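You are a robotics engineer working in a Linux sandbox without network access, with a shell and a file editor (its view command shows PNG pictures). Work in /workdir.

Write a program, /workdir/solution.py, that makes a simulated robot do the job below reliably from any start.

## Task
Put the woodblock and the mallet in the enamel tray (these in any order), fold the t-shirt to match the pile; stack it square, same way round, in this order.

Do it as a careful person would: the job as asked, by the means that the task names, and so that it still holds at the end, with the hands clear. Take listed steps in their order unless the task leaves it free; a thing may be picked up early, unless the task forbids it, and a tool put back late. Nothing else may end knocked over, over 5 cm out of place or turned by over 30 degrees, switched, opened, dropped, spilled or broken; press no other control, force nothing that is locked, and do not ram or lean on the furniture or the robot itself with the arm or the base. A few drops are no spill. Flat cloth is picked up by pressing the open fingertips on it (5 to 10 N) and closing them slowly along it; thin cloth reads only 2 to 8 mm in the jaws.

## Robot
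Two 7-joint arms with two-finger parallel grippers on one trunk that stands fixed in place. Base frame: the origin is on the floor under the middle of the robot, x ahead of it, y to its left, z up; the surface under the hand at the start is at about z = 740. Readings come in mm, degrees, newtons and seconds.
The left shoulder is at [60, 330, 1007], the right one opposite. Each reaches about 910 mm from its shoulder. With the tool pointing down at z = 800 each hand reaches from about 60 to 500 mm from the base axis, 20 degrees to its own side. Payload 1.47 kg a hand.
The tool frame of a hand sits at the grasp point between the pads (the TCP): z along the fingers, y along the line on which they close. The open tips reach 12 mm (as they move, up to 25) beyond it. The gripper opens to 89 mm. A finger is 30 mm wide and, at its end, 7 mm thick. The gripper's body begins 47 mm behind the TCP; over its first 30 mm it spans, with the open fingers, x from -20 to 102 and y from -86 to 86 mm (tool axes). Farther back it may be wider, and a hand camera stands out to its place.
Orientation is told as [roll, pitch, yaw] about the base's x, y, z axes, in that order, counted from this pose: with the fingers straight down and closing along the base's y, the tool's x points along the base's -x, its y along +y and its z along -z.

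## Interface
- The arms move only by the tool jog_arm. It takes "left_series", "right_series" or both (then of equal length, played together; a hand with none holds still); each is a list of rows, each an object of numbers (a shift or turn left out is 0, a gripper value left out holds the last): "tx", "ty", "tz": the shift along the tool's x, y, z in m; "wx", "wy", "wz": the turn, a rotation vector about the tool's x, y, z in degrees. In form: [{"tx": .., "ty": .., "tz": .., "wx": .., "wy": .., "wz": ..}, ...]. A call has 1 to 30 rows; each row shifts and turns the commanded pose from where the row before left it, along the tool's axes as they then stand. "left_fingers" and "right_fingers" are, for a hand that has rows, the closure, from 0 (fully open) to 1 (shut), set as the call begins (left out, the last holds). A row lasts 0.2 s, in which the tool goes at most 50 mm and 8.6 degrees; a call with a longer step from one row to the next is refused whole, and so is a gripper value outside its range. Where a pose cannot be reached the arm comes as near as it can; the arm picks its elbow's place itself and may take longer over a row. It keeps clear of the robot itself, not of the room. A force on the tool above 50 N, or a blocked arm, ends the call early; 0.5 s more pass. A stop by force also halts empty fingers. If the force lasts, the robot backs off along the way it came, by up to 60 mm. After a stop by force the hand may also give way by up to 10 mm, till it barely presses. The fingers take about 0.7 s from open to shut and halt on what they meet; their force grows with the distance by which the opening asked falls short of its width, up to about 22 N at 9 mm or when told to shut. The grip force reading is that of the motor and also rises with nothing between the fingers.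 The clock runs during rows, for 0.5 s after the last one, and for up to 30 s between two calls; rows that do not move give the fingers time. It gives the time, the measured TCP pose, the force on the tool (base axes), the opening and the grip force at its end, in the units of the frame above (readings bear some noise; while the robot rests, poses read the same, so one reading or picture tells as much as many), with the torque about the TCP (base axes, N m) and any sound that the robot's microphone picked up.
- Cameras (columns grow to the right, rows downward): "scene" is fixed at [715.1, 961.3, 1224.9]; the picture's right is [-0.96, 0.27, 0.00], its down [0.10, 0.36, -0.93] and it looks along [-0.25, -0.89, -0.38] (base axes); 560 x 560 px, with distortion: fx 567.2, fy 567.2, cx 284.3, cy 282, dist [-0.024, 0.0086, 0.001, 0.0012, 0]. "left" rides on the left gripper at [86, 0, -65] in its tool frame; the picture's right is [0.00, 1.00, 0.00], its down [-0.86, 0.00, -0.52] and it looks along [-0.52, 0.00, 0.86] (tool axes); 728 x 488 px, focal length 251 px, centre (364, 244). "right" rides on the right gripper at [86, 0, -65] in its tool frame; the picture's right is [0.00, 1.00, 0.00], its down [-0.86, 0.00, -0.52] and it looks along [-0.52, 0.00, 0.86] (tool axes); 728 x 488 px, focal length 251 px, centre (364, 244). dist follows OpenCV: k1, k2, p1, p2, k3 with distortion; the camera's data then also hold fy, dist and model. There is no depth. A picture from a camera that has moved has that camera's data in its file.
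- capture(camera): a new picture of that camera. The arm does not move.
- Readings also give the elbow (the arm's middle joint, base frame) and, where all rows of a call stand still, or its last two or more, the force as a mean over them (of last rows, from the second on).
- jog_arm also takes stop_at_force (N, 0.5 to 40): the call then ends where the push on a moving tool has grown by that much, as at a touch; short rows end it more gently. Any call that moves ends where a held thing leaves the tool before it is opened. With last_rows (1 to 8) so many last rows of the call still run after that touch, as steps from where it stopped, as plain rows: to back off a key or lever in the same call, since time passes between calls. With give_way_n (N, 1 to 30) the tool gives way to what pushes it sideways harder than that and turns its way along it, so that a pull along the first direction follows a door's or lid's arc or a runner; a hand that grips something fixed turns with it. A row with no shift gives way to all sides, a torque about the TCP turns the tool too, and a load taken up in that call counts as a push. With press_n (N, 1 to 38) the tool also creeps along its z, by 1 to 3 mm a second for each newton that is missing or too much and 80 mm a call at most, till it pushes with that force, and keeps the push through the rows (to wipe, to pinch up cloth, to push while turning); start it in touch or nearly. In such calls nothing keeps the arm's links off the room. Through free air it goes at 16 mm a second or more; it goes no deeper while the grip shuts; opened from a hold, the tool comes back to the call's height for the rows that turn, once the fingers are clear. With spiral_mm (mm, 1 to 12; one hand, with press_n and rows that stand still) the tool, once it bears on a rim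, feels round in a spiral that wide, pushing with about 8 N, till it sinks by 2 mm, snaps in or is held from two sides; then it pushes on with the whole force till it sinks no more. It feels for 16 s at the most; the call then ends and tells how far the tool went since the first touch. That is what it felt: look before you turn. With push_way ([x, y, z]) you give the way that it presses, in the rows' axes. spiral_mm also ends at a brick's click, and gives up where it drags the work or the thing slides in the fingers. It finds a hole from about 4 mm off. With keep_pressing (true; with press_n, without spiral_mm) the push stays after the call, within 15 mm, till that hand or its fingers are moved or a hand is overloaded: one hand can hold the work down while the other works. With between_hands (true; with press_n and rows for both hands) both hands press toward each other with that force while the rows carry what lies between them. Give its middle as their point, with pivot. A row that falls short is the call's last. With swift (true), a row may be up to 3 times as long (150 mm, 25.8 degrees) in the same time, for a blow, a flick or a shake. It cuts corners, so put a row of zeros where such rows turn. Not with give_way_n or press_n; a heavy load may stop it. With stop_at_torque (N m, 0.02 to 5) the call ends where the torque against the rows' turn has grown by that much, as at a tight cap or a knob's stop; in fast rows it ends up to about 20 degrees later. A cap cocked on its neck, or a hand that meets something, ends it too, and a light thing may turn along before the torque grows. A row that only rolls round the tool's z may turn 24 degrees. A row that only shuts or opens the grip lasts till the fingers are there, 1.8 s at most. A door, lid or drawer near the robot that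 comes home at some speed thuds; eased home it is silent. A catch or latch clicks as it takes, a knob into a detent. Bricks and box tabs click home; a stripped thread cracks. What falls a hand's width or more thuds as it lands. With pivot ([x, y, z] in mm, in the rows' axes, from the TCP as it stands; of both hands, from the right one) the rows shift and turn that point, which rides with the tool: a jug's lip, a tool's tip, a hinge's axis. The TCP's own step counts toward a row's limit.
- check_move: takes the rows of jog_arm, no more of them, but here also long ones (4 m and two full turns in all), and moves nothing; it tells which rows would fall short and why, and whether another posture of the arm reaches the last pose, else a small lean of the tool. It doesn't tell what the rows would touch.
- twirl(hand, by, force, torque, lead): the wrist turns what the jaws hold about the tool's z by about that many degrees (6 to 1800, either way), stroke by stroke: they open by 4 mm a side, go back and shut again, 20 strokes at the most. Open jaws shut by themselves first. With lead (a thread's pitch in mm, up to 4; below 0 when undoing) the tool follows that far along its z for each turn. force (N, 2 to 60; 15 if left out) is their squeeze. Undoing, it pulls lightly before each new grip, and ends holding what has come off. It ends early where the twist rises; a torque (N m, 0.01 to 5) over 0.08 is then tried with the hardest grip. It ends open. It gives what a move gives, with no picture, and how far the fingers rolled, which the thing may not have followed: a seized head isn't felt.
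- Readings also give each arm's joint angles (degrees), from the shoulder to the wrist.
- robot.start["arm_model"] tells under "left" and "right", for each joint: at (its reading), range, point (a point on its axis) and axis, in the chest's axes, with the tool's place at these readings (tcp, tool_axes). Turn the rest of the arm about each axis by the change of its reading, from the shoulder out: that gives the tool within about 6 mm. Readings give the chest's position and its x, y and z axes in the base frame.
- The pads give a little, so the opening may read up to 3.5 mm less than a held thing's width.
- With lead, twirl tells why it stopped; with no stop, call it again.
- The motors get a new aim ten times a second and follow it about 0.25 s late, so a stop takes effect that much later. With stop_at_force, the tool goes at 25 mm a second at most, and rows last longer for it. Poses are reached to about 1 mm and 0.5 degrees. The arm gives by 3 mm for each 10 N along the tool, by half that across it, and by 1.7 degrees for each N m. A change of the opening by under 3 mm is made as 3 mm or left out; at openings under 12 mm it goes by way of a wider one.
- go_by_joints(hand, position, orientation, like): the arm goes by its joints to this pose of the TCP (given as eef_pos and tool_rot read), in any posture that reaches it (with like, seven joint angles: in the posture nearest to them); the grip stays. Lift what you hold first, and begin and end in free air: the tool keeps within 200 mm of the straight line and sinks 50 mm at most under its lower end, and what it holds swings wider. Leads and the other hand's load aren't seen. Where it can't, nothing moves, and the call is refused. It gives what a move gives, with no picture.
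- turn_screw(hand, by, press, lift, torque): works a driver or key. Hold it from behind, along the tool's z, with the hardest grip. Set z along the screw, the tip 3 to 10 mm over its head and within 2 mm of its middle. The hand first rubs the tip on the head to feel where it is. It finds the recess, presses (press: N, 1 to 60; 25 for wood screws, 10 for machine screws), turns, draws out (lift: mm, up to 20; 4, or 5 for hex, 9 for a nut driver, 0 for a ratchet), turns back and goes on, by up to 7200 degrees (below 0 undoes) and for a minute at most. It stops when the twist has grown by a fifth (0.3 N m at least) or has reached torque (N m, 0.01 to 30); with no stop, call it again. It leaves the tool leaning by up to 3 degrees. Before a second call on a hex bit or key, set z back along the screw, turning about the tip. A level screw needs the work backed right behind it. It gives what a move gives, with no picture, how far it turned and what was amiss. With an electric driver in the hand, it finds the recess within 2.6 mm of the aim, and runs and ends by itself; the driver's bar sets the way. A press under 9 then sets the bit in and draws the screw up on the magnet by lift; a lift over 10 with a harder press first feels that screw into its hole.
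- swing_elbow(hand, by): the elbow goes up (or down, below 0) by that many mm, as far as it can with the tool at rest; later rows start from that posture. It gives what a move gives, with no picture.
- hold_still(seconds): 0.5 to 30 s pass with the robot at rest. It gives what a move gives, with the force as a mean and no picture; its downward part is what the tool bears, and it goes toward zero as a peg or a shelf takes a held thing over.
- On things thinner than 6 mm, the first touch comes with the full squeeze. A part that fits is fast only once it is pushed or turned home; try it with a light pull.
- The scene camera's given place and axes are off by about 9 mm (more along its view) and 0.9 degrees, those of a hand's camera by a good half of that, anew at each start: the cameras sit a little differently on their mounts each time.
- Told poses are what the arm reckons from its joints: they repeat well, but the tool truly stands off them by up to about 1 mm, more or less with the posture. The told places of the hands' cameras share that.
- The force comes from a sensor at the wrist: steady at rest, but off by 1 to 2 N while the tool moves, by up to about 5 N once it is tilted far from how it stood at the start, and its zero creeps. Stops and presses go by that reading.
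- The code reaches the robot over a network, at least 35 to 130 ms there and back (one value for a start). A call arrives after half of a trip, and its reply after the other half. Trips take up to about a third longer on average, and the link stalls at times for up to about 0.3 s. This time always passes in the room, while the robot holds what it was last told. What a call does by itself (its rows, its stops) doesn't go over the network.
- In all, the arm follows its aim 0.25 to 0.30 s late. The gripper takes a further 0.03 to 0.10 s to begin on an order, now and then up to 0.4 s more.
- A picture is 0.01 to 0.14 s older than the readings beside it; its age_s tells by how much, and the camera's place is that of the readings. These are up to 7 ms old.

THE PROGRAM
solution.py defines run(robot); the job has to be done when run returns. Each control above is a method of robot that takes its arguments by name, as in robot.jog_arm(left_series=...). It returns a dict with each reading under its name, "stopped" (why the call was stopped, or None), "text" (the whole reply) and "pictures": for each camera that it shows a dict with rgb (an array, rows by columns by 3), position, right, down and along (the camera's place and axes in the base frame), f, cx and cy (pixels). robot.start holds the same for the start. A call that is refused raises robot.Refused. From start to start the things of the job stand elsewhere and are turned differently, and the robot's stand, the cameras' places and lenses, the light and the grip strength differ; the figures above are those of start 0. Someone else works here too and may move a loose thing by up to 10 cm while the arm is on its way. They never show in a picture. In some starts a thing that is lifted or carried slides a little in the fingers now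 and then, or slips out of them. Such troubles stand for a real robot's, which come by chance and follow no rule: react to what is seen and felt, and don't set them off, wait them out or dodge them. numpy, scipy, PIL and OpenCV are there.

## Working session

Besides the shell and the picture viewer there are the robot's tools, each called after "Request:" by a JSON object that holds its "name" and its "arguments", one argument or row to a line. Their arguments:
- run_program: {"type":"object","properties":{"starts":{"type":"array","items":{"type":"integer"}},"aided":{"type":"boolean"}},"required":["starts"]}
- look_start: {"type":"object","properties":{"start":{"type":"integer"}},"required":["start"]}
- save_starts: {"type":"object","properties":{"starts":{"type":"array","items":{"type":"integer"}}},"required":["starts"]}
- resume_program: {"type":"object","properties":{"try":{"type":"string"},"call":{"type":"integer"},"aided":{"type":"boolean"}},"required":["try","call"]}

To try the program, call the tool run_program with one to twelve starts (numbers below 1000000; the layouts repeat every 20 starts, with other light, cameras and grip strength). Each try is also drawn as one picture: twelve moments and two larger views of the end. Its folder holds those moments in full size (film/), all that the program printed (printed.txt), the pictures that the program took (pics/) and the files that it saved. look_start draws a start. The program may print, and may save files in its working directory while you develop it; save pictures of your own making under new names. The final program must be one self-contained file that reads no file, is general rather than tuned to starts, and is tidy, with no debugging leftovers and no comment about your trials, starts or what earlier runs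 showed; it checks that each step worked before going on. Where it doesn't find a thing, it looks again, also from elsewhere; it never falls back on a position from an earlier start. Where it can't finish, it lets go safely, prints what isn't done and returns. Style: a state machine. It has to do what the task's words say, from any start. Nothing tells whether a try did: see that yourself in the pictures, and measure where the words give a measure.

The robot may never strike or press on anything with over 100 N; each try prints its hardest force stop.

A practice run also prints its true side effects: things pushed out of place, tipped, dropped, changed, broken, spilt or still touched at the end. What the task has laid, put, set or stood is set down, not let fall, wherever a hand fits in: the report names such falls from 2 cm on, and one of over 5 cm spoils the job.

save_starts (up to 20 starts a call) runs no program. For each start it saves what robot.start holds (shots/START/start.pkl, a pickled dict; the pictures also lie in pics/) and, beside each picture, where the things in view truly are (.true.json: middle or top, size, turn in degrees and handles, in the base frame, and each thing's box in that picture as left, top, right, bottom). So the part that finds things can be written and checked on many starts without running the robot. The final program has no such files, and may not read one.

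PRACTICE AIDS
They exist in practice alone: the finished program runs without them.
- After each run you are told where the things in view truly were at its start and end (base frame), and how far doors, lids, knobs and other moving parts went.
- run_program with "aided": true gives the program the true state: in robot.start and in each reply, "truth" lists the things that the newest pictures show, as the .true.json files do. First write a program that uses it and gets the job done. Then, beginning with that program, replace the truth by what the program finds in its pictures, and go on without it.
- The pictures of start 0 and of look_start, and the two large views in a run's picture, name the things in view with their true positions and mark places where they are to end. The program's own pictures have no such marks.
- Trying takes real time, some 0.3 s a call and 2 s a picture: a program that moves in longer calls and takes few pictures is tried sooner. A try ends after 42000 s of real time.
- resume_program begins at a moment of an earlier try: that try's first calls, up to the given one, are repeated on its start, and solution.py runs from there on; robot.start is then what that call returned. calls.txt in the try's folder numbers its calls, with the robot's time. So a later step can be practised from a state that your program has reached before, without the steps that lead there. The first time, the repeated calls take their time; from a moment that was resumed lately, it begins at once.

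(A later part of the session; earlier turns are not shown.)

```bash
cd /workdir; cat dev/motion.py; cat dev/devlog.py; cat dev/build.sh
```

```text
import numpy as np
import cv2
from scipy.spatial.transform import Rotation

HANDS = ("left", "right")
SIDE = {"left": 1.0, "right": -1.0}
SHOULDER = {hand: np.array([60.0, 330.0 * SIDE[hand], 1007.0]) for hand in HANDS}
CAMERA = np.array([86.0, 0.0, -65.0])
TABLE = 740.0
TIP = 25.0
GIVE = 0.45
WRIST_REACH = (200.0, 618.0)
DOWN = np.diag([-1.0, 1.0, -1.0])


def unit(v):
    return np.asarray(v, float) / max(np.linalg.norm(v), 1e-9)


def heading(v):
    return float(np.degrees(np.arctan2(v[1], v[0])))


def towards(angle):
    return np.array([np.cos(np.radians(angle)), np.sin(np.radians(angle))])


def across(v):
    return np.array([-v[1], v[0]], float)


def near_angle(angle, to, period=360.0):
    return to + (angle - to + period / 2) % period - period / 2


def turned_by(axis, angle):
    return cv2.Rodrigues(unit(axis) * np.radians(angle))[0]


def pose(xy, z, yaw, lean=(0.0, 0.0)):
    """Place of the shut fingertips, turn about the vertical, and the way the fingers lean (degrees)."""
    return np.array([xy[0], xy[1], z, yaw, lean[0], lean[1]], float)


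def shifted(p, xy=(0.0, 0.0), z=0.0):
    return p + np.array([xy[0], xy[1], z, 0, 0, 0])


def tool_frame(p):
    axes = turned_by((p[5], -p[4], 0), np.hypot(p[4], p[5])) @ turned_by((0, 0, 1), p[3]) @ DOWN
    return p[:3] - TIP * axes[:, 2], axes


def wrist_distance(hand, p):
    down = tool_frame(p)[1][:, 2]
    flange = p[:3] - 272 * down - SHOULDER[hand]
    forearm = unit(flange) + (0, 0, -0.5)
    return np.linalg.norm(flange - 76 * unit(forearm - down * (down @ forearm)))


def within_reach(hand, p):
    """The pose with its fingers leaning from or to the shoulder as much as the arm needs to get there."""
    way = unit(p[:2] - SHOULDER[hand][:2])
    for _ in range(60):
        lean, distance = p[4:] @ way, wrist_distance(hand, p)
        if distance > WRIST_REACH[1] + max(0, lean - 30) and lean < 52:
            p = pose(p, p[2], p[3], p[4:] + way)
        elif distance < WRIST_REACH[0] and lean > -25:
            p = pose(p, p[2], p[3], p[4:] - way)
        else:
            break
    return p


def overhang(p, width):
    """How far the lowest corner of fingers this far open lies under the place of the pose."""
    tilt = np.abs(tool_frame(p)[1][2])
    drawn_back = 55 - np.sqrt(55 ** 2 - max(0, width / 2 - 8) ** 2)
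    return tilt[0] * 15 + tilt[1] * (width / 2 + 5) - tilt[2] * drawn_back


def viewing(eye, yaw):
    """The pose that puts a hand's camera at `eye`, looking nearly straight down."""
    p = pose((0, 0), 0, yaw, -17 * towards(yaw))
    place, axes = tool_frame(p)
    p[:3] = np.asarray(eye) - place - axes @ CAMERA
    return p


def pair(middle, half, z, yaw, lean=(0.0, 0.0), angle=90.0):
    """Mirrored poses on a line at `angle`; `lean` tilts the left and the right wrist outward."""
    way = towards(angle)
    return {h: pose(middle + SIDE[h] * half * way, z, angle - 90 + SIDE[h] * yaw, -SIDE[h] * tilt * way)
            for h, tilt in zip(HANDS, lean)}


def chain(stops):
    stops = list(stops)
    return {h: [stop[h] for stop in stops] for h in stops[0]}


class Linkage:
    """The joints of one arm, to foresee which posture keeps it within its limits and off the wall."""

    def __init__(self, hand, model):
        self.hand = hand
        self.at, self.points, self.hinges, self.tcp = (np.array(model[k], float) for k in ("at", "point", "axis", "tcp"))
        self.axes, self.range = np.array(model["tool_axes"]).T, np.array(model["range"]).T

    def placed(self, joints):
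        """The tool's place and axes, and the joints' places and axes."""
        turn, shift, points, hinges = np.eye(3), np.array([0.0, 0.0, SHOULDER[self.hand][2]]), [], []
        for point, hinge, angle in zip(self.points, self.hinges, joints - self.at):
            points.append(turn @ point + shift)
            hinges.append(turn @ hinge)
            step = turned_by(hinges[-1], angle)
            turn, shift = step @ turn, step @ (shift - points[-1]) + points[-1]
        return turn @ self.tcp + shift, turn @ self.axes, np.array(points), np.array(hinges)

    def moved(self, joints, p, rounds=1, free=1.0):
        """The joint angles that bring the tool to a pose with the least change of the free ones."""
        place, axes = tool_frame(p)
        for _ in range(rounds):
            tcp, tool_axes, points, hinges = self.placed(joints)
            rates = np.vstack([np.cross(hinges, tcp - points).T / 1000, hinges.T]) * free
            miss = np.r_[(place - tcp) / 1000, cv2.Rodrigues(axes @ tool_axes.T)[0].ravel()]
            change = np.degrees(rates.T @ np.linalg.solve(rates @ rates.T + 1e-5 * np.eye(6), miss))
            joints = joints + change / max(1, np.abs(change).max() / 25)
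        return joints

    def strain(self, joints, wall):
        points, hinges = self.placed(joints)[2:]
        forearm = points[3] + 90 * SIDE[self.hand] * np.sign(self.hinges[3][1]) * hinges[3]
        spare = np.minimum(joints - self.range[0], self.range[1] - joints).min()
        return max(0, wall + 110 - forearm[1]) + 3 * max(0, 12 - spare)

    def posture(self, now, path, wall):
        """The best joint angles at the start of a path, coming from those of `now`."""
        place, axes = tool_frame(path[0])
        bearing = heading(place[:2] - 200 * axes[:2, 2] - SHOULDER[self.hand][:2])
        roll = SIDE[self.hand] * (path[0][3] - bearing) - 180
        best = (np.inf, None)
        for twist in (0, 15, -15, 30, -30, 45, -45, 65, -65):
            if best[0] < abs(twist) / 5:
                break
            guess = np.array([-SIDE[self.hand] * bearing - twist, 10, twist, 110, 0, 80, roll])
            ways = [self.moved(guess, path[0], 12, np.arange(7) != 2)]
            for p in path[1:]:
                ways.append(self.moved(ways[-1], p))
            ways += [now + share * (ways[0] - now) for share in (0.3, 0.5, 0.7)]
            miss = np.linalg.norm(self.placed(ways[0])[0] - place)
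            best = min(best, (max(self.strain(q, wall) for q in ways) + abs(twist) / 5 + miss, ways[0]), key=lambda b: b[0])
        return best[1]


class Arms:
    """Moves the hands through poses given in the base frame."""

    def __init__(self, robot):
        self.robot = robot
        self.last = robot.start
        self.linkage = {h: Linkage(h, robot.start["arm_model"][h]) for h in HANDS}
        self.wall = -515.0
        self.aim = {h: self.measured(h, 0.0) for h in HANDS}

    def measured(self, hand, yaw_near=None):
        axes = Rotation.from_euler("xyz", self.last[hand + "_tool_rot"], degrees=True).as_matrix() @ DOWN
        z = axes[:, 2]
        tilt = np.degrees(np.arccos(np.clip(-z[2], -1, 1)))
        upright = turned_by((-z[1], z[0], 0), tilt) @ axes
        yaw = near_angle(heading(-upright[:2, 0]), self.aim[hand][3] if yaw_near is None else yaw_near)
        tip = np.array(self.last[hand + "_eef_pos"]) + TIP * z
        return pose(tip, tip[2], yaw, unit(z[:2]) * tilt)

    def force(self, hand):
        return np.array(self.last[hand + "_wrist_force"], float)

    def width(self, hand):
        return self.last[hand + "_grip_width"]

    def raised(self, hand, by):
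        return shifted(self.aim[hand], z=by)

    def arrived(self, hand, goal, crept=False):
        """Notes where a call has left the hand; true if that is at its goal."""
        stopped = bool(self.last["stopped"])
        seen = self.measured(hand, self.aim[hand][3] if stopped else goal[3])
        seen[:3] -= GIVE * self.force(hand)
        short = np.linalg.norm(seen[:3] - goal[:3]) > 6 or np.abs(seen[3:] - goal[3:]).max() > 4
        self.aim[hand] = seen if stopped or short or crept else goal
        if short or stopped: log("   SHORT" if not stopped else "   STOP", hand, np.round(goal).astype(int), np.round(seen).astype(int), self.last["stopped"])  #DEV
        return not stopped and (crept or not short)

    @staticmethod
    def steps(at, ways, step):
        """Cuts the ways into rows that the robot accepts; all hands pass their waypoints together."""
        out = {h: [] for h in ways}
        for stops in zip(*ways.values()):
            to = {h: within_reach(h, p) for h, p in zip(ways, stops)}
            count = 1
            for h in ways:
                d = to[h] - at[h]
                shift = np.linalg.norm(d[:3]) + TIP * np.radians(np.linalg.norm(d[4:]))
                count = max(count, int(np.ceil(shift / step)), int(np.ceil(np.linalg.norm(d[3:]) / 7.4)))
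            for h in ways:
                out[h] += [at[h] + (to[h] - at[h]) * i / count for i in range(1, count + 1)]
            at = to
        return out

    def rows(self, hand, poses):
        place, axes = tool_frame(self.aim[hand])
        out = []
        for p in poses:
            to, to_axes = tool_frame(p)
            shift = axes.T @ (to - place) / 1000
            spin = Rotation.from_matrix(axes.T @ to_axes).as_rotvec(degrees=True)
            out.append(dict(zip(("tx", "ty", "tz", "wx", "wy", "wz"), map(float, (*shift, *spin)))))
            place, axes = to, to_axes
        return out

    def go(self, ways, widths=None, step=48.0, **options):
        """Follows the waypoints of one or both hands. True if nothing stopped them and all arrived."""
        path = self.steps(self.aim, {h: np.atleast_2d(w) for h, w in ways.items()}, step)
        for first in range(0, max(map(len, path.values())), 30):
            part = {h: p[first:first + 30] for h, p in path.items()}
            call = {h + "_series": self.rows(h, p) for h, p in part.items()}
            call.update({h + "_fingers": float(np.clip(1 - w / 89, 0, 1)) for h, w in (widths or {}).items()})
            self.last = self.robot.jog_arm(**call, **options)
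            if not all([self.arrived(h, p[-1], "press_n" in options) for h, p in part.items()]):
                return False
        return True

    def fingers(self, widths):
        return self.go({h: self.aim[h] for h in widths}, widths)

    def travel(self, hand, p, then=()):
        """Takes a hand through free air to a new pose, in a posture that suits the way it `then` goes."""
        p = within_reach(hand, p)
        if np.abs(p - self.aim[hand]).max() < 1:
            return True
        place, axes = tool_frame(p)
        turn = Rotation.from_matrix(axes @ DOWN).as_euler("xyz", degrees=True)
        path = [p] + self.steps({hand: p}, {hand: then}, 48)[hand]
        joints = self.linkage[hand].posture(np.array(self.last[hand + "_joint angles"]), path, self.wall)
        try:
            self.last = self.robot.go_by_joints(hand=hand, position=place.tolist(), orientation=turn.tolist(), like=joints.tolist())
            log("      like", hand, np.round(joints).astype(int).tolist(), "off", np.round(self.last[hand + "_joint angles"] - joints).astype(int).tolist()) if np.abs(self.last[hand + "_joint angles"] - joints).max() > 4 else 0  #DEV
        except self.robot.Refused as refusal:
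            log("   REFUSED", hand, np.round(self.aim[hand]).astype(int), np.round(p).astype(int), refusal)  #DEV
            return self.go({hand: p})
        return self.arrived(hand, p)
import time
T0 = time.time()
V = {}
TRUTH = {}


def log(*a):
    with open("dev.log", "a") as f:
        print(*a, file=f)


def say(a, tag):
    r = a.last
    log(f"[{time.time()-T0:5.0f}|{r['time']:5.1f}] {tag:9s}", *[f"{h[0]}:{np.round(a.measured(h)).astype(int).tolist()} F{np.round(a.force(h)).astype(int).tolist()} w{a.width(h)} e{np.round(r[h+'_elbow'][1:]).astype(int).tolist()}".replace(", ", ",") for h in HANDS])


def told(r, tag):
    for t in r.get("truth", []):
        TRUTH[t["name"] + ("0" if "folded" in t["name"] and t["centre"][2] < 760 else "")] = t
        if t["name"] == "yellow t-shirt" and tag:
            log("   truth", tag, "own", str(np.array(t["own_corners"] + [t["neck"]]).astype(int).tolist()).replace(", ", ","), "top", t["top_z"], "open", t["lies_open"], "rect", str(np.array(t["corners"])[:, :2].astype(int).tolist()).replace(", ", ","))


MALLETS = {0: (620, 209), 1: (529, 252), 2: (609, 206), 3: (475, 303), 4: (636, 159), 5: (525, 239), 6: (545, 320), 7: (466, 239), 8: (512, 154), 9: (573, 206), 10: (578, 264), 11: (419, 262), 12: (623, 343), 13: (495, 261), 14: (651, 172), 15: (486, 243), 16: (524, 305), 17: (494, 291), 18: (478, 352), 19: (563, 204)}


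def layout():
    return min(MALLETS, key=lambda k: np.linalg.norm(np.array(MALLETS[k]) - TRUTH["mallet"]["centre"][:2]))


cd /workdir; cat dev/devlog.py dev/motion.py dev/vision.py dev/job.py > solution.py
```

```bash
cd /workdir; cat dev/vision.py
```

```text
CELL = 2.0
GRID = np.stack(np.meshgrid(np.arange(1000, 100, -CELL), np.arange(860, -760, -CELL), indexing="ij"), -1)
TRAY_SIZE = (240.0, 150.0)
TRAY_RIM = TABLE + 25
PILE_TOP = TABLE + 40
HEM_WIDTH = 315.0
FINGER_GAP = 0.785


def disc(radius):
    return cv2.getStructuringElement(cv2.MORPH_ELLIPSE, (2 * int(radius / CELL) + 1,) * 2)


def grown(mask, radius):
    return cv2.dilate(mask.astype(np.uint8), disc(radius)) > 0


class Frame:
    """Axes on the table: u runs along `up`, v to the left of it."""

    def __init__(self, origin, up):
        self.origin, self.up = np.asarray(origin, float), unit(up)
        self.left = across(self.up)

    def local(self, points):
        return (points - self.origin) @ self.up, (points - self.origin) @ self.left

    def at(self, u, v):
        return self.origin + u * self.up + v * self.left


class Patch:
    """A connected region of a flattened picture, with its smallest enclosing rectangle."""

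    def __init__(self, contour, hidden):
        self.mask = cv2.drawContours(np.zeros(hidden.shape, np.uint8), [contour], -1, 1, -1) > 0
        self.points = GRID[self.mask]
        self.rim = GRID[contour[:, 0, 1], contour[:, 0, 0]]
        self.area = len(self.points) * CELL ** 2
        self.whole = not (grown(self.mask, 6) & hidden).any()
        centre, sides, angle = cv2.minAreaRect(self.rim.astype(np.float32))
        self.frame = Frame(centre, towards(angle + 90 * (sides[1] > sides[0])))
        self.length, self.width = max(sides) + CELL, min(sides) + CELL
        self.fill = self.area / (self.length * self.width)


class Sight:
    """A hand camera's picture laid flat on a level plane, its colours counted from the table's own."""

    def __init__(self, picture, error, level):
        right, down, along = (np.array(picture[k], float) for k in ("right", "down", "along"))
        self.eye = np.array(picture["position"], float)
        self.right = unit(right[:2])
        self.eye[:2] -= error[0] * self.right + error[1] * across(self.right)
        self.eye += error[2] * along
        rays = np.dstack([GRID - self.eye[:2], np.full(GRID.shape[:2], level - self.eye[2])])
        depth = np.maximum(rays @ along, 1e-3)
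        x, y = np.clip(rays @ right / depth, -3, 3), np.clip(rays @ down / depth, -3, 3)
        k1, k2 = picture.get("dist", (0, 0))[:2]
        bulge = 1 + k1 * (x * x + y * y) + k2 * (x * x + y * y) ** 2
        col = (picture["cx"] + picture["f"] * x * bulge).astype(np.float32)
        row = (picture["cy"] + picture.get("fy", picture["f"]) * y * bulge).astype(np.float32)
        rgb = cv2.GaussianBlur(np.asarray(picture["rgb"], np.float32), (0, 0), 0.7)
        inside = (col > 0) & (col < rgb.shape[1] - 1) & (row > 0) & (row < rgb.shape[0] - 1)
        log = np.log(cv2.remap(rgb, col, row, cv2.INTER_LINEAR) + 6)
        red, blue, light = log[..., 0] - log[..., 1], log[..., 2] - log[..., 1], log.max(2)
        table = inside & (blue > -0.38) & (GRID[..., 0] > 320) & (np.linalg.norm(rays[..., :2], axis=2) < 450)
        table &= light > np.median(light[table]) - 0.5
        self.red, self.blue, self.light = (c - np.median(c[table]) for c in (red, blue, light))
        fingers = (y > 0.1) & (np.abs(np.abs(x) - 0.48 - y / 2) < 0.15 + y / 2) & (self.light < -0.7)
        self.hidden = ~inside | (y > 0.8) | grown(~grown(~fingers, 8), 10)
        self.yellow = ~self.hidden & (self.blue < -0.38) & (-self.blue > 1.65 * self.red)
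        self.wood = ~self.hidden & (self.red > 0.19) & (-self.blue < 1.5 * self.red)

    def patches(self, mask, least):
        mask = cv2.morphologyEx(mask.astype(np.uint8), cv2.MORPH_OPEN, disc(2))
        contours = cv2.findContours(mask, cv2.RETR_EXTERNAL, cv2.CHAIN_APPROX_NONE)[0]
        return [Patch(c, self.hidden) for c in contours if cv2.contourArea(c) * CELL ** 2 > least]

    def cloths(self, leave_out=None):
        mask = self.yellow | (self.wood & ~grown(~grown(self.yellow, 10), 10))
        return self.patches(mask if leave_out is None else mask & ~leave_out, 8000)

    def printed(self, cloth):
        """The points of a garment that bear its print."""
        return GRID[~grown(~cloth.mask, 4) & ~self.yellow & (self.red > 0.2) & (self.light > -0.6)]


def error_along_view(pictures):
    """How far a camera sits ahead of its told place, from the gap between the open fingers in its pictures."""
    light = np.max([p["rgb"].max(2) / np.median(p["rgb"].max(2)) for p in pictures], 0)
    f, cx, cy = (pictures[0][k] for k in ("f", "cx", "cy"))
    dark = cv2.blur(light, (3, 9))[int(cy + 0.3 * f):int(cy + 0.55 * f)] < 0.5
    gap = np.min(dark[:, int(cx):].argmax(1) + dark[:, int(cx)::-1].argmax(1)) / f
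    return 118 * (1 - FINGER_GAP / gap) if 0.8 < gap / FINGER_GAP < 1.35 else 0.0


def error_across_view(ahead, back):
    """How far a camera's pictures are shifted, from two taken at one place and facing opposite ways."""
    reach = 16
    a, b = (cv2.GaussianBlur((s.yellow | s.wood).astype(np.float32), (0, 0), 1.5) for s in (ahead, back))
    shared = ~grown(ahead.hidden | back.hidden, reach * CELL) & (GRID[..., 0] > 240)
    inner = np.s_[reach:-reach, reach:-reach]
    misfit = cv2.matchTemplate(a, b[inner], cv2.TM_SQDIFF, mask=shared[inner].astype(np.float32))
    cell = np.array(np.unravel_index(np.argmin(misfit), misfit.shape))
    if np.abs(cell - reach).max() == reach:
        return None
    shift = (reach - cell) * CELL / 2
    return np.array([shift @ ahead.right, shift @ across(ahead.right)])


def near_edge(sights):
    """The x of the table's near edge: where the plain top first gives way to floor or stand."""
    ends = []
    for s in sights:
        band = np.abs(GRID[0, :, 1] - s.eye[1]) < 130
        rows = GRID[:, 0, 0] < 380
        red, light = (cv2.blur(c, (9, 1))[rows][:, band] for c in (s.red, s.light))
        step = np.abs(light[2:] - light[:-2]) + 2 * np.abs(red[2:] - red[:-2])
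        ends.append(np.percentile(step, 30, axis=1))
    step = np.mean(ends, 0)
    return float(GRID[rows, 0, 0][1:-1][np.argmax(step > 0.12)]) if step.max() > 0.12 else None


def find_tray(sight):
    """The tray's frame, from the outer edge of its bright rim in a picture laid flat at the rim's height."""
    light = np.where(sight.hidden, np.nan, sight.light)
    size = max(light.shape) + 150
    long, short = (int(round(s / 2 / CELL)) for s in TRAY_SIZE)
    best = (0.0, None)
    for angle in np.arange(-90, 90, 2.0):
        turn = cv2.getRotationMatrix2D((light.shape[1] / 2, light.shape[0] / 2), -angle, 1)
        turn[:, 2] += (size - np.array(light.shape[::-1])) / 2
        turned = cv2.warpAffine(light, turn, (size, size), borderValue=np.nan)
        four = []
        for axis, half, span in ((1, short, (1, 2 * long - 12)), (0, long, (2 * short - 12, 1))):
            rise = np.nan_to_num(np.roll(turned, -2, axis) - np.roll(turned, 2, axis))
            four += [np.roll(cv2.blur(np.clip(s * rise, 0, 0.3), span), s * half, axis) for s in (1, -1)]
        _, score, _, cell = cv2.minMaxLoc(np.minimum.reduce(four) + sum(four) / 8)
        if score > best[0]:
            col, row = cv2.invertAffineTransform(turn) @ (*cell, 1)
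            best = (score, Frame(GRID[0, 0] - CELL * np.array([row, col]), towards(angle)))
    find_tray.score = best[0]  #DEV
    return best[1] if best[0] > 0.23 else None


def find_tool(sight, name, edge):
    """The woodblock's or mallet's frame; the mallet's points to its head."""
    on_table = (GRID[..., 0] > edge + 4) & ~grown(np.any([c.mask for c in sight.cloths()], 0) & ~sight.hidden, 3)
    slope = -sight.blue / np.maximum(sight.red, 0.01)
    tint, length, width = (slope < 0.7, 80, 54) if name == "woodblock" else (slope > 0.8, 154, 50)
    found = [p for p in sight.patches(sight.wood & tint & on_table, 2000)
             if p.whole and -12 < p.length - length < 30 and -12 < p.width - width < 30]
    if not found:
        return None
    tool = min(found, key=lambda p: abs(p.length - length) + abs(p.width - width))
    if name == "mallet":
        frame = tool.frame
        for _ in range(2):
            u, v = frame.local(tool.points)
            if u.mean() < (u.min() + u.max()) / 2:
                frame, u, v = Frame(frame.origin, -frame.up), -u, -v
            shaft = (u > u.min() + 10) & (u < u.max() - 58)
            slant, offset = np.polyfit(u[shaft], v[shaft], 1)
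            middle = (u.min() + u.max()) / 2
            frame = Frame(frame.at(middle, offset + slant * middle), frame.up + slant * frame.left)
        tool.frame = frame
    return tool


def find_hem(cloth):
    """A straight edge as wide as the shirt with square corners: its frame (up into the shirt) and width."""
    hull = cv2.approxPolyDP(cv2.convexHull(cloth.rim.astype(np.float32)), 4, True)[:, 0]
    best = (0.0, None, None)
    for i, a in enumerate(hull):
        for b in hull[:i]:
            width = np.linalg.norm(a - b)
            if not 0.82 < width / HEM_WIDTH < 1.12:
                continue
            up = across(a - b) * np.sign(across(a - b) @ (cloth.frame.origin - a))
            u, v = Frame((a + b) / 2, up).local(cloth.points)
            strip = u < 110
            within = np.sum(strip & (u > -2) & (np.abs(v) < width / 2 + 2))
            match = within / (strip.sum() - within + 112 * (width + 4) / CELL ** 2)
            if match > best[0]:
                best = (match, Frame((a + b) / 2, up), width)
    find_hem.score = best[0]  #DEV
    if best[0] < 0.84:
        return None
    a, b = (hem_corner(cloth, best[1], side) for side in (1, -1))
    return Frame((a + b) / 2, -across(a - b)), float(np.linalg.norm(a - b))


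def hem_corner(cloth, frame, side):
    u, v = frame.local(cloth.rim)
    out = np.where(u < u.min() + 70, side * v - u, -np.inf)
    return cloth.rim[out > out.max() - 2].mean(0)


def collar_middle(cloth, frame):
    """Midway between the two tips of the collar, or None if they do not show."""
    hull = cv2.approxPolyDP(cv2.convexHull(cloth.rim.astype(np.float32)), 3, True)[:, 0]
    top = frame.local(hull)[0].max()
    middles = [(a + b) / 2 for a, b in zip(hull, np.roll(hull, 1, 0))
               if 85 < abs((a - b) @ frame.left) < 140 and frame.local((a + b) / 2)[0] > top - 16]
    return middles[0] if middles else None


def edges(cloth, frame, first, last):
    """Where a cloth's left and right edges run between two levels of the frame."""
    u, v = frame.local(cloth.points)
    bands = [v[np.abs(u - level) < 3] for level in np.arange(first, last, 6)]
    return np.array([(b.max() + 1, b.min() - 1) for b in bands if len(b)]).reshape(-1, 2)


def print_frame(sight, cloth):
    """The frame of a folded shirt, pointing to its collar, away from the print; None if no print shows."""
    marks = sight.printed(cloth)
    if len(marks) * CELL ** 2 < 500:
        return None
    offset = cloth.frame.origin - marks.mean(0)
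    ways = [s * w for w in (cloth.frame.up, cloth.frame.left) for s in (1, -1)]
    return Frame(cloth.frame.origin, max(ways, key=lambda w: w @ offset))


def outermost(cloth, frame, side, depth):
    """The middle of a sleeve's outer end, and how far out that end lies."""
    u, v = frame.local(cloth.points)
    out = side * v - 1000 * (u < 170)
    return u[out > out.max() - depth].mean(), out.max()


def far_tips(points):
    """The two points of a footprint that lie farthest apart, the left one first."""
    hull = cv2.convexHull(points.astype(np.float32))[:, 0]
    gaps = np.linalg.norm(hull[:, None] - hull, axis=2)
    return sorted(hull[list(np.unravel_index(gaps.argmax(), gaps.shape))], key=lambda p: -p[1])
```

```bash
cd /workdir; sed -n 1,290p dev/job.py
```

```text
TOOLS = {
    "woodblock": dict(grip=0.0, height=27.0, room=70.0, slots=((-45, 34), (45, 34), (-45, -34), (45, -34))),
    "mallet": dict(grip=16.0, height=4.0, room=45.0, slots=((0, -32), (0, 32))),
}
CARRY = 42.0
PACKET_LENGTH = 220.0


class Mishap(Exception):
    """A step did not come out as it should."""


def require(condition, what):
    if not condition:
        raise Mishap(what)


def arc(start, to, height):
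    """The way of a pinched edge over to its new place."""
    radius = np.linalg.norm(to - start[:2]) / 2
    return [shifted(start, (to - start[:2]) * (1 - np.cos(t)) / 2, 8 + 0.72 * radius * np.sin(t) + (height - 8) * t / np.pi)
            for t in np.radians((30, 60, 90, 120, 150, 180))]


class Job:
    """Each state is a method that does one step, checks it and returns the next state."""

    def __init__(self, robot):
        self.robot, self.arms = robot, Arms(robot)
        self.error = {h: np.zeros(3) for h in HANDS}
        self.edge, self.near, self.lane = 300.0, 300.0, 50.0
        self.tray = self.pile = self.pile_mask = None
        self.tools, self.tool = {}, None
        self.sight = self.shirt = self.frame = None
        self.last_seen = np.array([500.0, 0.0])

    # Looking

    def parked(self, hand):
        return pose((450, self.lane + SIDE[hand] * 320), 1000, SIDE[hand] * 180)

    def move(self, to, then=None):
        """Takes hands through free air to new poses; a hand with none goes out of the way first."""
        order = sorted(HANDS, key=lambda h: (h in to, SIDE[h] * (self.arms.aim[h][1] - to.get(h, self.arms.aim[h])[1])))
        require(all(self.arms.travel(h, to.get(h, self.parked(h)), (then or {}).get(h, ())) for h in order), "a hand did not get to its place")

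    def picture(self, hand, tag=""):
        reply = self.robot.capture(camera=hand)
        told(reply, tag)  #DEV
        return reply["pictures"][hand]

    def look(self, hand, above, height=460.0, tag=""):
        self.move({hand: viewing((*above, TABLE + height), SIDE[hand] * 180)})
        if self.arms.width(hand) < 80:
            self.arms.fingers({hand: 89})
        return self.picture(hand, tag)

    def search(self, hand, near, find, level, height=460.0, tag=""):
        """Looks for a thing from above where it is expected, then from places round about."""
        for step in ((0, 0), (90, 0), (-90, 0), (0, 140), (0, -140), (120, 200), (120, -200)):
            x = np.clip(near[0] + step[0], max(self.edge + 90, 340 if hand == "left" else 420), 640)
            y = np.clip(near[1] + step[1], *((-150, 560) if hand == "left" else (-400, 150)))
            self.sight = Sight(self.look(hand, (x, y), height if step == (0, 0) else 460.0, tag), self.error[hand], level)
            found = find(self.sight)
            if found is not None:
                return found
            log("   not found from", x, y)  #DEV
        raise Mishap("a thing is nowhere to be seen")

    def see_shirt(self, tag="", level=TABLE + 5):
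        def find(sight):
            cloth = max(sight.cloths(self.pile_mask), key=lambda c: c.area, default=None)
            return cloth if cloth and cloth.whole and cloth.area > 15000 else None

        self.shirt = self.search("left", self.last_seen, find, level, tag=tag)
        self.last_seen = self.shirt.frame.origin
        self.robot.capture(camera="scene")  #DEV
        return self.shirt

    def see_pile(self):
        def find(sight):
            piles = [c for c in sight.cloths() if c.whole and c.fill > 0.8 and 150 < c.width < c.length < 290
                     and c.frame.origin[1] < self.last_seen[1] - 150 and print_frame(sight, c)]
            return min(piles, key=lambda c: c.frame.origin[1], default=None)

        pile = self.search("right", self.pile.origin, find, PILE_TOP, 400.0, "pile")
        self.pile, self.pile_mask = print_frame(self.sight, pile), grown(pile.mask, 24)
        self.arms.wall = min(self.arms.wall, pile.rim[:, 1].min() - 60)
        log("   pile", np.round(self.pile.origin), round(heading(self.pile.up)), f"{pile.length:.0f}x{pile.width:.0f}", [TRUTH.get("folded yellow t-shirt", {}).get(k) for k in ("centre", "yaw")])  #DEV
        return pile

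    # Handling cloth

    def pinch(self, grips, width, stops):
        """Presses the open fingertips on the cloth and shuts them along it, ready to carry it through `stops`."""
        arms = self.arms
        grips = {h: within_reach(h, p) for h, p in grips.items()}
        span = grips["left"][:2] - grips["right"][:2] if len(grips) == 2 else np.zeros(2)
        apart = unit(span) * max(0, 300 - np.linalg.norm(span)) / 2
        self.move({h: shifted(p, SIDE[h] * apart, 170) for h, p in grips.items()},
                  chain([grips, *stops, {h: shifted(p, z=170) for h, p in stops[-1].items()}]))
        low = {h: shifted(p, z=overhang(p, width) - 0.5) for h, p in grips.items()}
        require(arms.go({h: shifted(p, z=75) for h, p in low.items()}, {h: width for h in grips}), "out of reach")
        tare = {h: arms.force(h)[2] for h in grips}
        require(arms.go({h: [shifted(p, z=12), p] for h, p in low.items()}), "could not get down to the cloth")
        for _ in range(5):
            say(arms, "down")  #DEV
            push = {h: arms.force(h)[2] - tare[h] for h in grips}
            trim = {h: float(np.clip((f - 6.5) * GIVE, -3, 7)) for h, f in push.items()}
            if all(2.5 < f < 13 for f in push.values()):
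                break
            arms.go({h: arms.raised(h, trim[h]) for h in grips})
        follow = {h: overhang(p, 5) - overhang(p, width) for h, p in grips.items()}
        arms.go({h: [arms.raised(h, trim[h] + share * follow[h]) for share in (0.3, 0.7, 1, 1)] for h in grips}, {h: 0 for h in grips})
        say(arms, "pinch")  #DEV
        self.check_hold(grips)

    def check_hold(self, hands):
        require(all(self.arms.width(h) > 1.1 for h in hands), "no cloth in the fingers")

    def carry(self, ways, tag="", **options):
        done = self.arms.go(ways, **options)
        say(self.arms, tag)  #DEV
        require(done, "a move with the cloth fell short")
        self.check_hold(ways)

    def stretch(self, hands_at, half, most, pull):
        """Draws the hands apart until the cloth between them is taut; returns half their distance."""
        for _ in range(7):
            way = unit(self.arms.aim["left"][:2] - self.arms.aim["right"][:2])
            tension = (self.arms.force("right") - self.arms.force("left"))[:2] @ way / 2
            if tension > pull or half >= most:
                break
            half = min(most, half + (7 if tension > pull / 2 else 13))
            self.carry(hands_at(half), "stretch")
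        return half

    def release(self, sweeps, width=40.0):
        """Opens the fingers and strokes them off over the cloth's edge, so that it falls flat."""
        aim = self.arms.aim
        self.arms.go({h: [shifted(aim[h], z=0.3), shifted(aim[h], z=0.6), shifted(aim[h], sweep, 4), shifted(aim[h], sweep, 70)]
                      for h, sweep in sweeps.items()}, {h: width for h in sweeps}, step=36)
        say(self.arms, "release")  #DEV
        self.withdraw(sweeps)

    def withdraw(self, hands):
        """Lifts the hands to where they can travel, and apart if they are close."""
        aim = self.arms.aim
        span = aim["left"][:2] - aim["right"][:2]
        apart = {h: SIDE[h] * unit(span) * max(0, 300 - np.linalg.norm(span)) / 2 for h in HANDS}
        if aim["right"][1] < -280:
            apart = {"left": 2 * apart["left"], "right": np.zeros(2)}
        self.arms.go({h: shifted(aim[h], apart[h], max(0, TABLE + 190 - aim[h][2])) for h in hands})

    def let_go(self):
        """Lowers whatever the hands hold onto the table, opens them and lifts them clear."""
        arms = self.arms
        holding = [h for h in HANDS if 1.1 < arms.width(h) < 26]
        if holding:
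            middle = np.mean([arms.aim[h][:2] for h in holding], 0)
            back = np.clip(middle, (self.edge + 150, self.lane - 60), (self.edge + 330, self.lane + 60)) - middle
            if min(arms.aim[h][2] for h in holding) > TABLE + 90:
                arms.go({h: shifted(arms.aim[h], back) for h in holding})
            arms.go({h: arms.raised(h, min(0, TABLE + 70 - arms.aim[h][2])) for h in holding})
        for h in HANDS:
            arms.fingers({h: max(45, arms.width(h))})
        self.withdraw(HANDS)

    # States

    def survey(self):
        """Calibrates both hand cameras and finds the table's edge, the shirt and the pile."""
        eyes = {"left": (440, 200, 1150), "right": (440, -220, 1150)}
        pictures = {h: [] for h in HANDS}
        self.arms.fingers({h: 89 for h in HANDS})
        for yaw in (15, 195):
            self.move({h: viewing(eyes[h], SIDE[h] * yaw) for h in HANDS})
            for h in HANDS:
                pictures[h].append(self.picture(h))
        sights = {}
        for h in HANDS:
            depth = error_along_view(pictures[h])
            shift = error_across_view(*(Sight(p, (0, 0, depth), TABLE) for p in pictures[h]))
            require(shift is not None, "the two views do not agree")
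            self.error[h] = np.array([*shift, depth])
            sights[h] = [Sight(p, self.error[h], TABLE) for p in pictures[h]]
        self.edge = near_edge([sights[h][1] for h in HANDS])
        require(self.edge is not None, "no table edge")
        self.near = max(self.edge, 265.0)
        piles = [c for s in sights["right"] for c in s.cloths() if c.area > 20000]
        require(piles, "no pile")
        pile = min(piles, key=lambda c: c.frame.origin[1])
        self.pile = pile.frame
        heaps = [c for h in HANDS for s in sights[h] for c in s.cloths() if c.frame.origin[1] > pile.frame.origin[1] + 150]
        self.last_seen = np.mean([c.frame.origin for c in heaps], 0) if heaps else np.array([self.edge + 240, 0])
        self.lane = float(self.last_seen[1] + 30)
        log("   error", {h: np.round(e, 1).tolist() for h, e in self.error.items()}, "edge", self.edge, "heap", np.round(self.last_seen))  #DEV
        return self.check_tools

    def in_tray(self, tool):
        u, v = self.tray.local(tool.rim)
        return np.abs(u).max() < TRAY_SIZE[0] / 2 + 4 and np.abs(v).max() < TRAY_SIZE[1] / 2 + 4

    def see_tool(self, name, near, height=460.0):
        return self.search("left", near, lambda s: find_tool(s, name, self.edge), TABLE + 20, height)

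    def check_tools(self):
        """Finds the tray and the tools, and picks the next one that is not yet in it."""
        near = self.tray.origin if self.tray else (self.edge + 210, self.lane + 380)
        self.tray = self.search("left", (near[0], near[1] - 60), find_tray, TRAY_RIM)
        self.tray = Frame(self.tray.origin, self.tray.up * np.sign(self.tray.up[0]))
        overview = self.sight
        for name in TOOLS:
            self.tools[name] = find_tool(overview, name, self.edge) or self.see_tool(name, (self.edge + 220, self.lane + 220))
        log("   tray", np.round(self.tray.origin), round(heading(self.tray.up)), TRUTH.get("tray"), {n: (np.round(t.frame.origin).tolist(), self.in_tray(t)) for n, t in self.tools.items()})  #DEV
        self.tool = next((name for name, tool in self.tools.items() if not self.in_tray(tool)), None)
        return self.put_away if self.tool else self.choose_lane

    def put_away(self):
        """Takes a tool by its handle and sets it down in the tray, never high above the table."""
        arms, name, kind = self.arms, self.tool, TOOLS[self.tool]
        tool = self.see_tool(name, self.tools[name].frame.origin + (20, 0), 300.0).frame
        log("   tool", name, np.round(tool.origin), round(heading(tool.up)), [TRUTH.get(name, {}).get(k) for k in ("centre", "yaw")])  #DEV
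        others = np.vstack([t.rim for n, t in self.tools.items() if n != name])
        slot = max(kind["slots"], key=lambda s: min(np.linalg.norm(others - self.tray.at(*s), axis=1).min(), kind["room"]))
        turn = near_angle(heading(self.tray.up) - heading(tool.up), 0, 180)
        yaw = near_angle(heading(tool.up), 150 - turn / 2, 180)
        z = TABLE + kind["height"]
        pick = pose(tool.at(kind["grip"], 0), z, yaw)
        place = pose(self.tray.at(*slot) + kind["grip"] * towards(heading(tool.up) + turn), z, yaw + turn)
        require(arms.go({"left": [shifted(pick, z=110), shifted(pick, z=56)]}, {"left": 56}), "out of reach")
        require(arms.go({"left": pick}, step=5, stop_at_force=6), "something is under the fingers")
        arms.fingers({"left": 0})
        say(arms, name)  #DEV
        require(14 < arms.width("left") < 25, "the handle is not in the fingers")
        beside = shifted(place, -70 * self.tray.left, CARRY)
        way = [shifted(pick, z=CARRY), pose(beside, z + CARRY, yaw), beside, shifted(place, z=CARRY)]
        if arms.go({"left": way}, step=30) and arms.width("left") > 14:
            arms.go({"left": shifted(place, z=-3)}, step=4, stop_at_force=3)
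            say(arms, "set")  #DEV
            if arms.aim["left"][2] > z + 14:
                arms.go({"left": way[::-1]}, step=30)
        if arms.width("left") > 14 and arms.aim["left"][2] > z + 14:
            arms.go({"left": arms.raised("left", z - 3 - arms.aim["left"][2])}, step=4, stop_at_force=3)
        arms.fingers({"left": 42})
        self.withdraw(["left"])
        return self.check_tools

    def choose_lane(self):
        """Picks the strip of table between the tray and the pile on which the shirt is spread."""
        pile = self.see_pile()
        corners = [self.tray.at(s * TRAY_SIZE[0] / 2, -TRAY_SIZE[1] / 2)[1] for s in (1, -1)]
        nearest, farthest = pile.rim[:, 1].max() + 265, min(corners) - 262
        self.lane = float(min(farthest, max(100, nearest + 45)) if nearest < farthest else (nearest + farthest) / 2)
        log("   lane", round(self.lane), round(nearest), round(farthest))  #DEV
        return self.inspect

    def inspect(self):
        """Decides from the shirt's outline how far it is from lying flat on its face."""
        shirt = self.see_shirt("inspect")
        hem = find_hem(shirt) if shirt.area > 60000 else None
        log("   shirt", f"area {shirt.area:.0f} print {len(self.sight.printed(shirt)) * 4}", hem and (np.round(hem[0].origin), round(heading(hem[0].up)), round(hem[1]), round(hem[0].local(shirt.rim)[0].max())))  #DEV
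        if hem is None:
            return self.open_by_tips
        self.frame, self.hem_width = hem
        self.face_up = len(self.sight.printed(shirt)) * CELL ** 2 > 1400
        collar = collar_middle(shirt, self.frame)
        flat = collar is not None and self.frame.local(collar)[0] > 385 and shirt.area > 118000
        return self.fold_sides if flat and not self.face_up else self.lay_by_hem

    def open_by_tips(self):
        """Lifts the shirt by the two ends that stick out farthest, stretches it and lays it down on its face."""
        tips = far_tips(self.shirt.rim)
        middle = self.shirt.points.mean(0)
        grips = [self.shirt.points[np.linalg.norm(self.shirt.points - tip, axis=1) < 42].mean(0) for tip in tips]
        log("   tips", np.round(tips).tolist(), np.round(grips).tolist())  #DEV
        x, y = self.near, self.lane
        hanging = (x + 220, y)

        def laying(half, away):
            way = ((110, 1090), (140, 1030), (400, 790), (435, 765)) if away else ((480, 1090), (440, 1030), (170, 790), (135, 765))
            return [pair((x + u, y), half, z, 180) for u, z in way]

        lifting = [pair(middle, 115, 900, 180, (8, 8), 100), pair(hanging, 180, 1150, 180)]
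        self.pinch({h: pose(g, TABLE, SIDE[h] * 180, (0, -8 * SIDE[h])) for h, g in zip(HANDS, grips)}, 45,
                   lifting + laying(220, True) + lifting[1:] + laying(220, False))
        self.carry(chain(lifting), "lift")
        half = self.stretch(lambda half: pair(hanging, half, 1150, 180), 180, 250, 1.6) - 4
```

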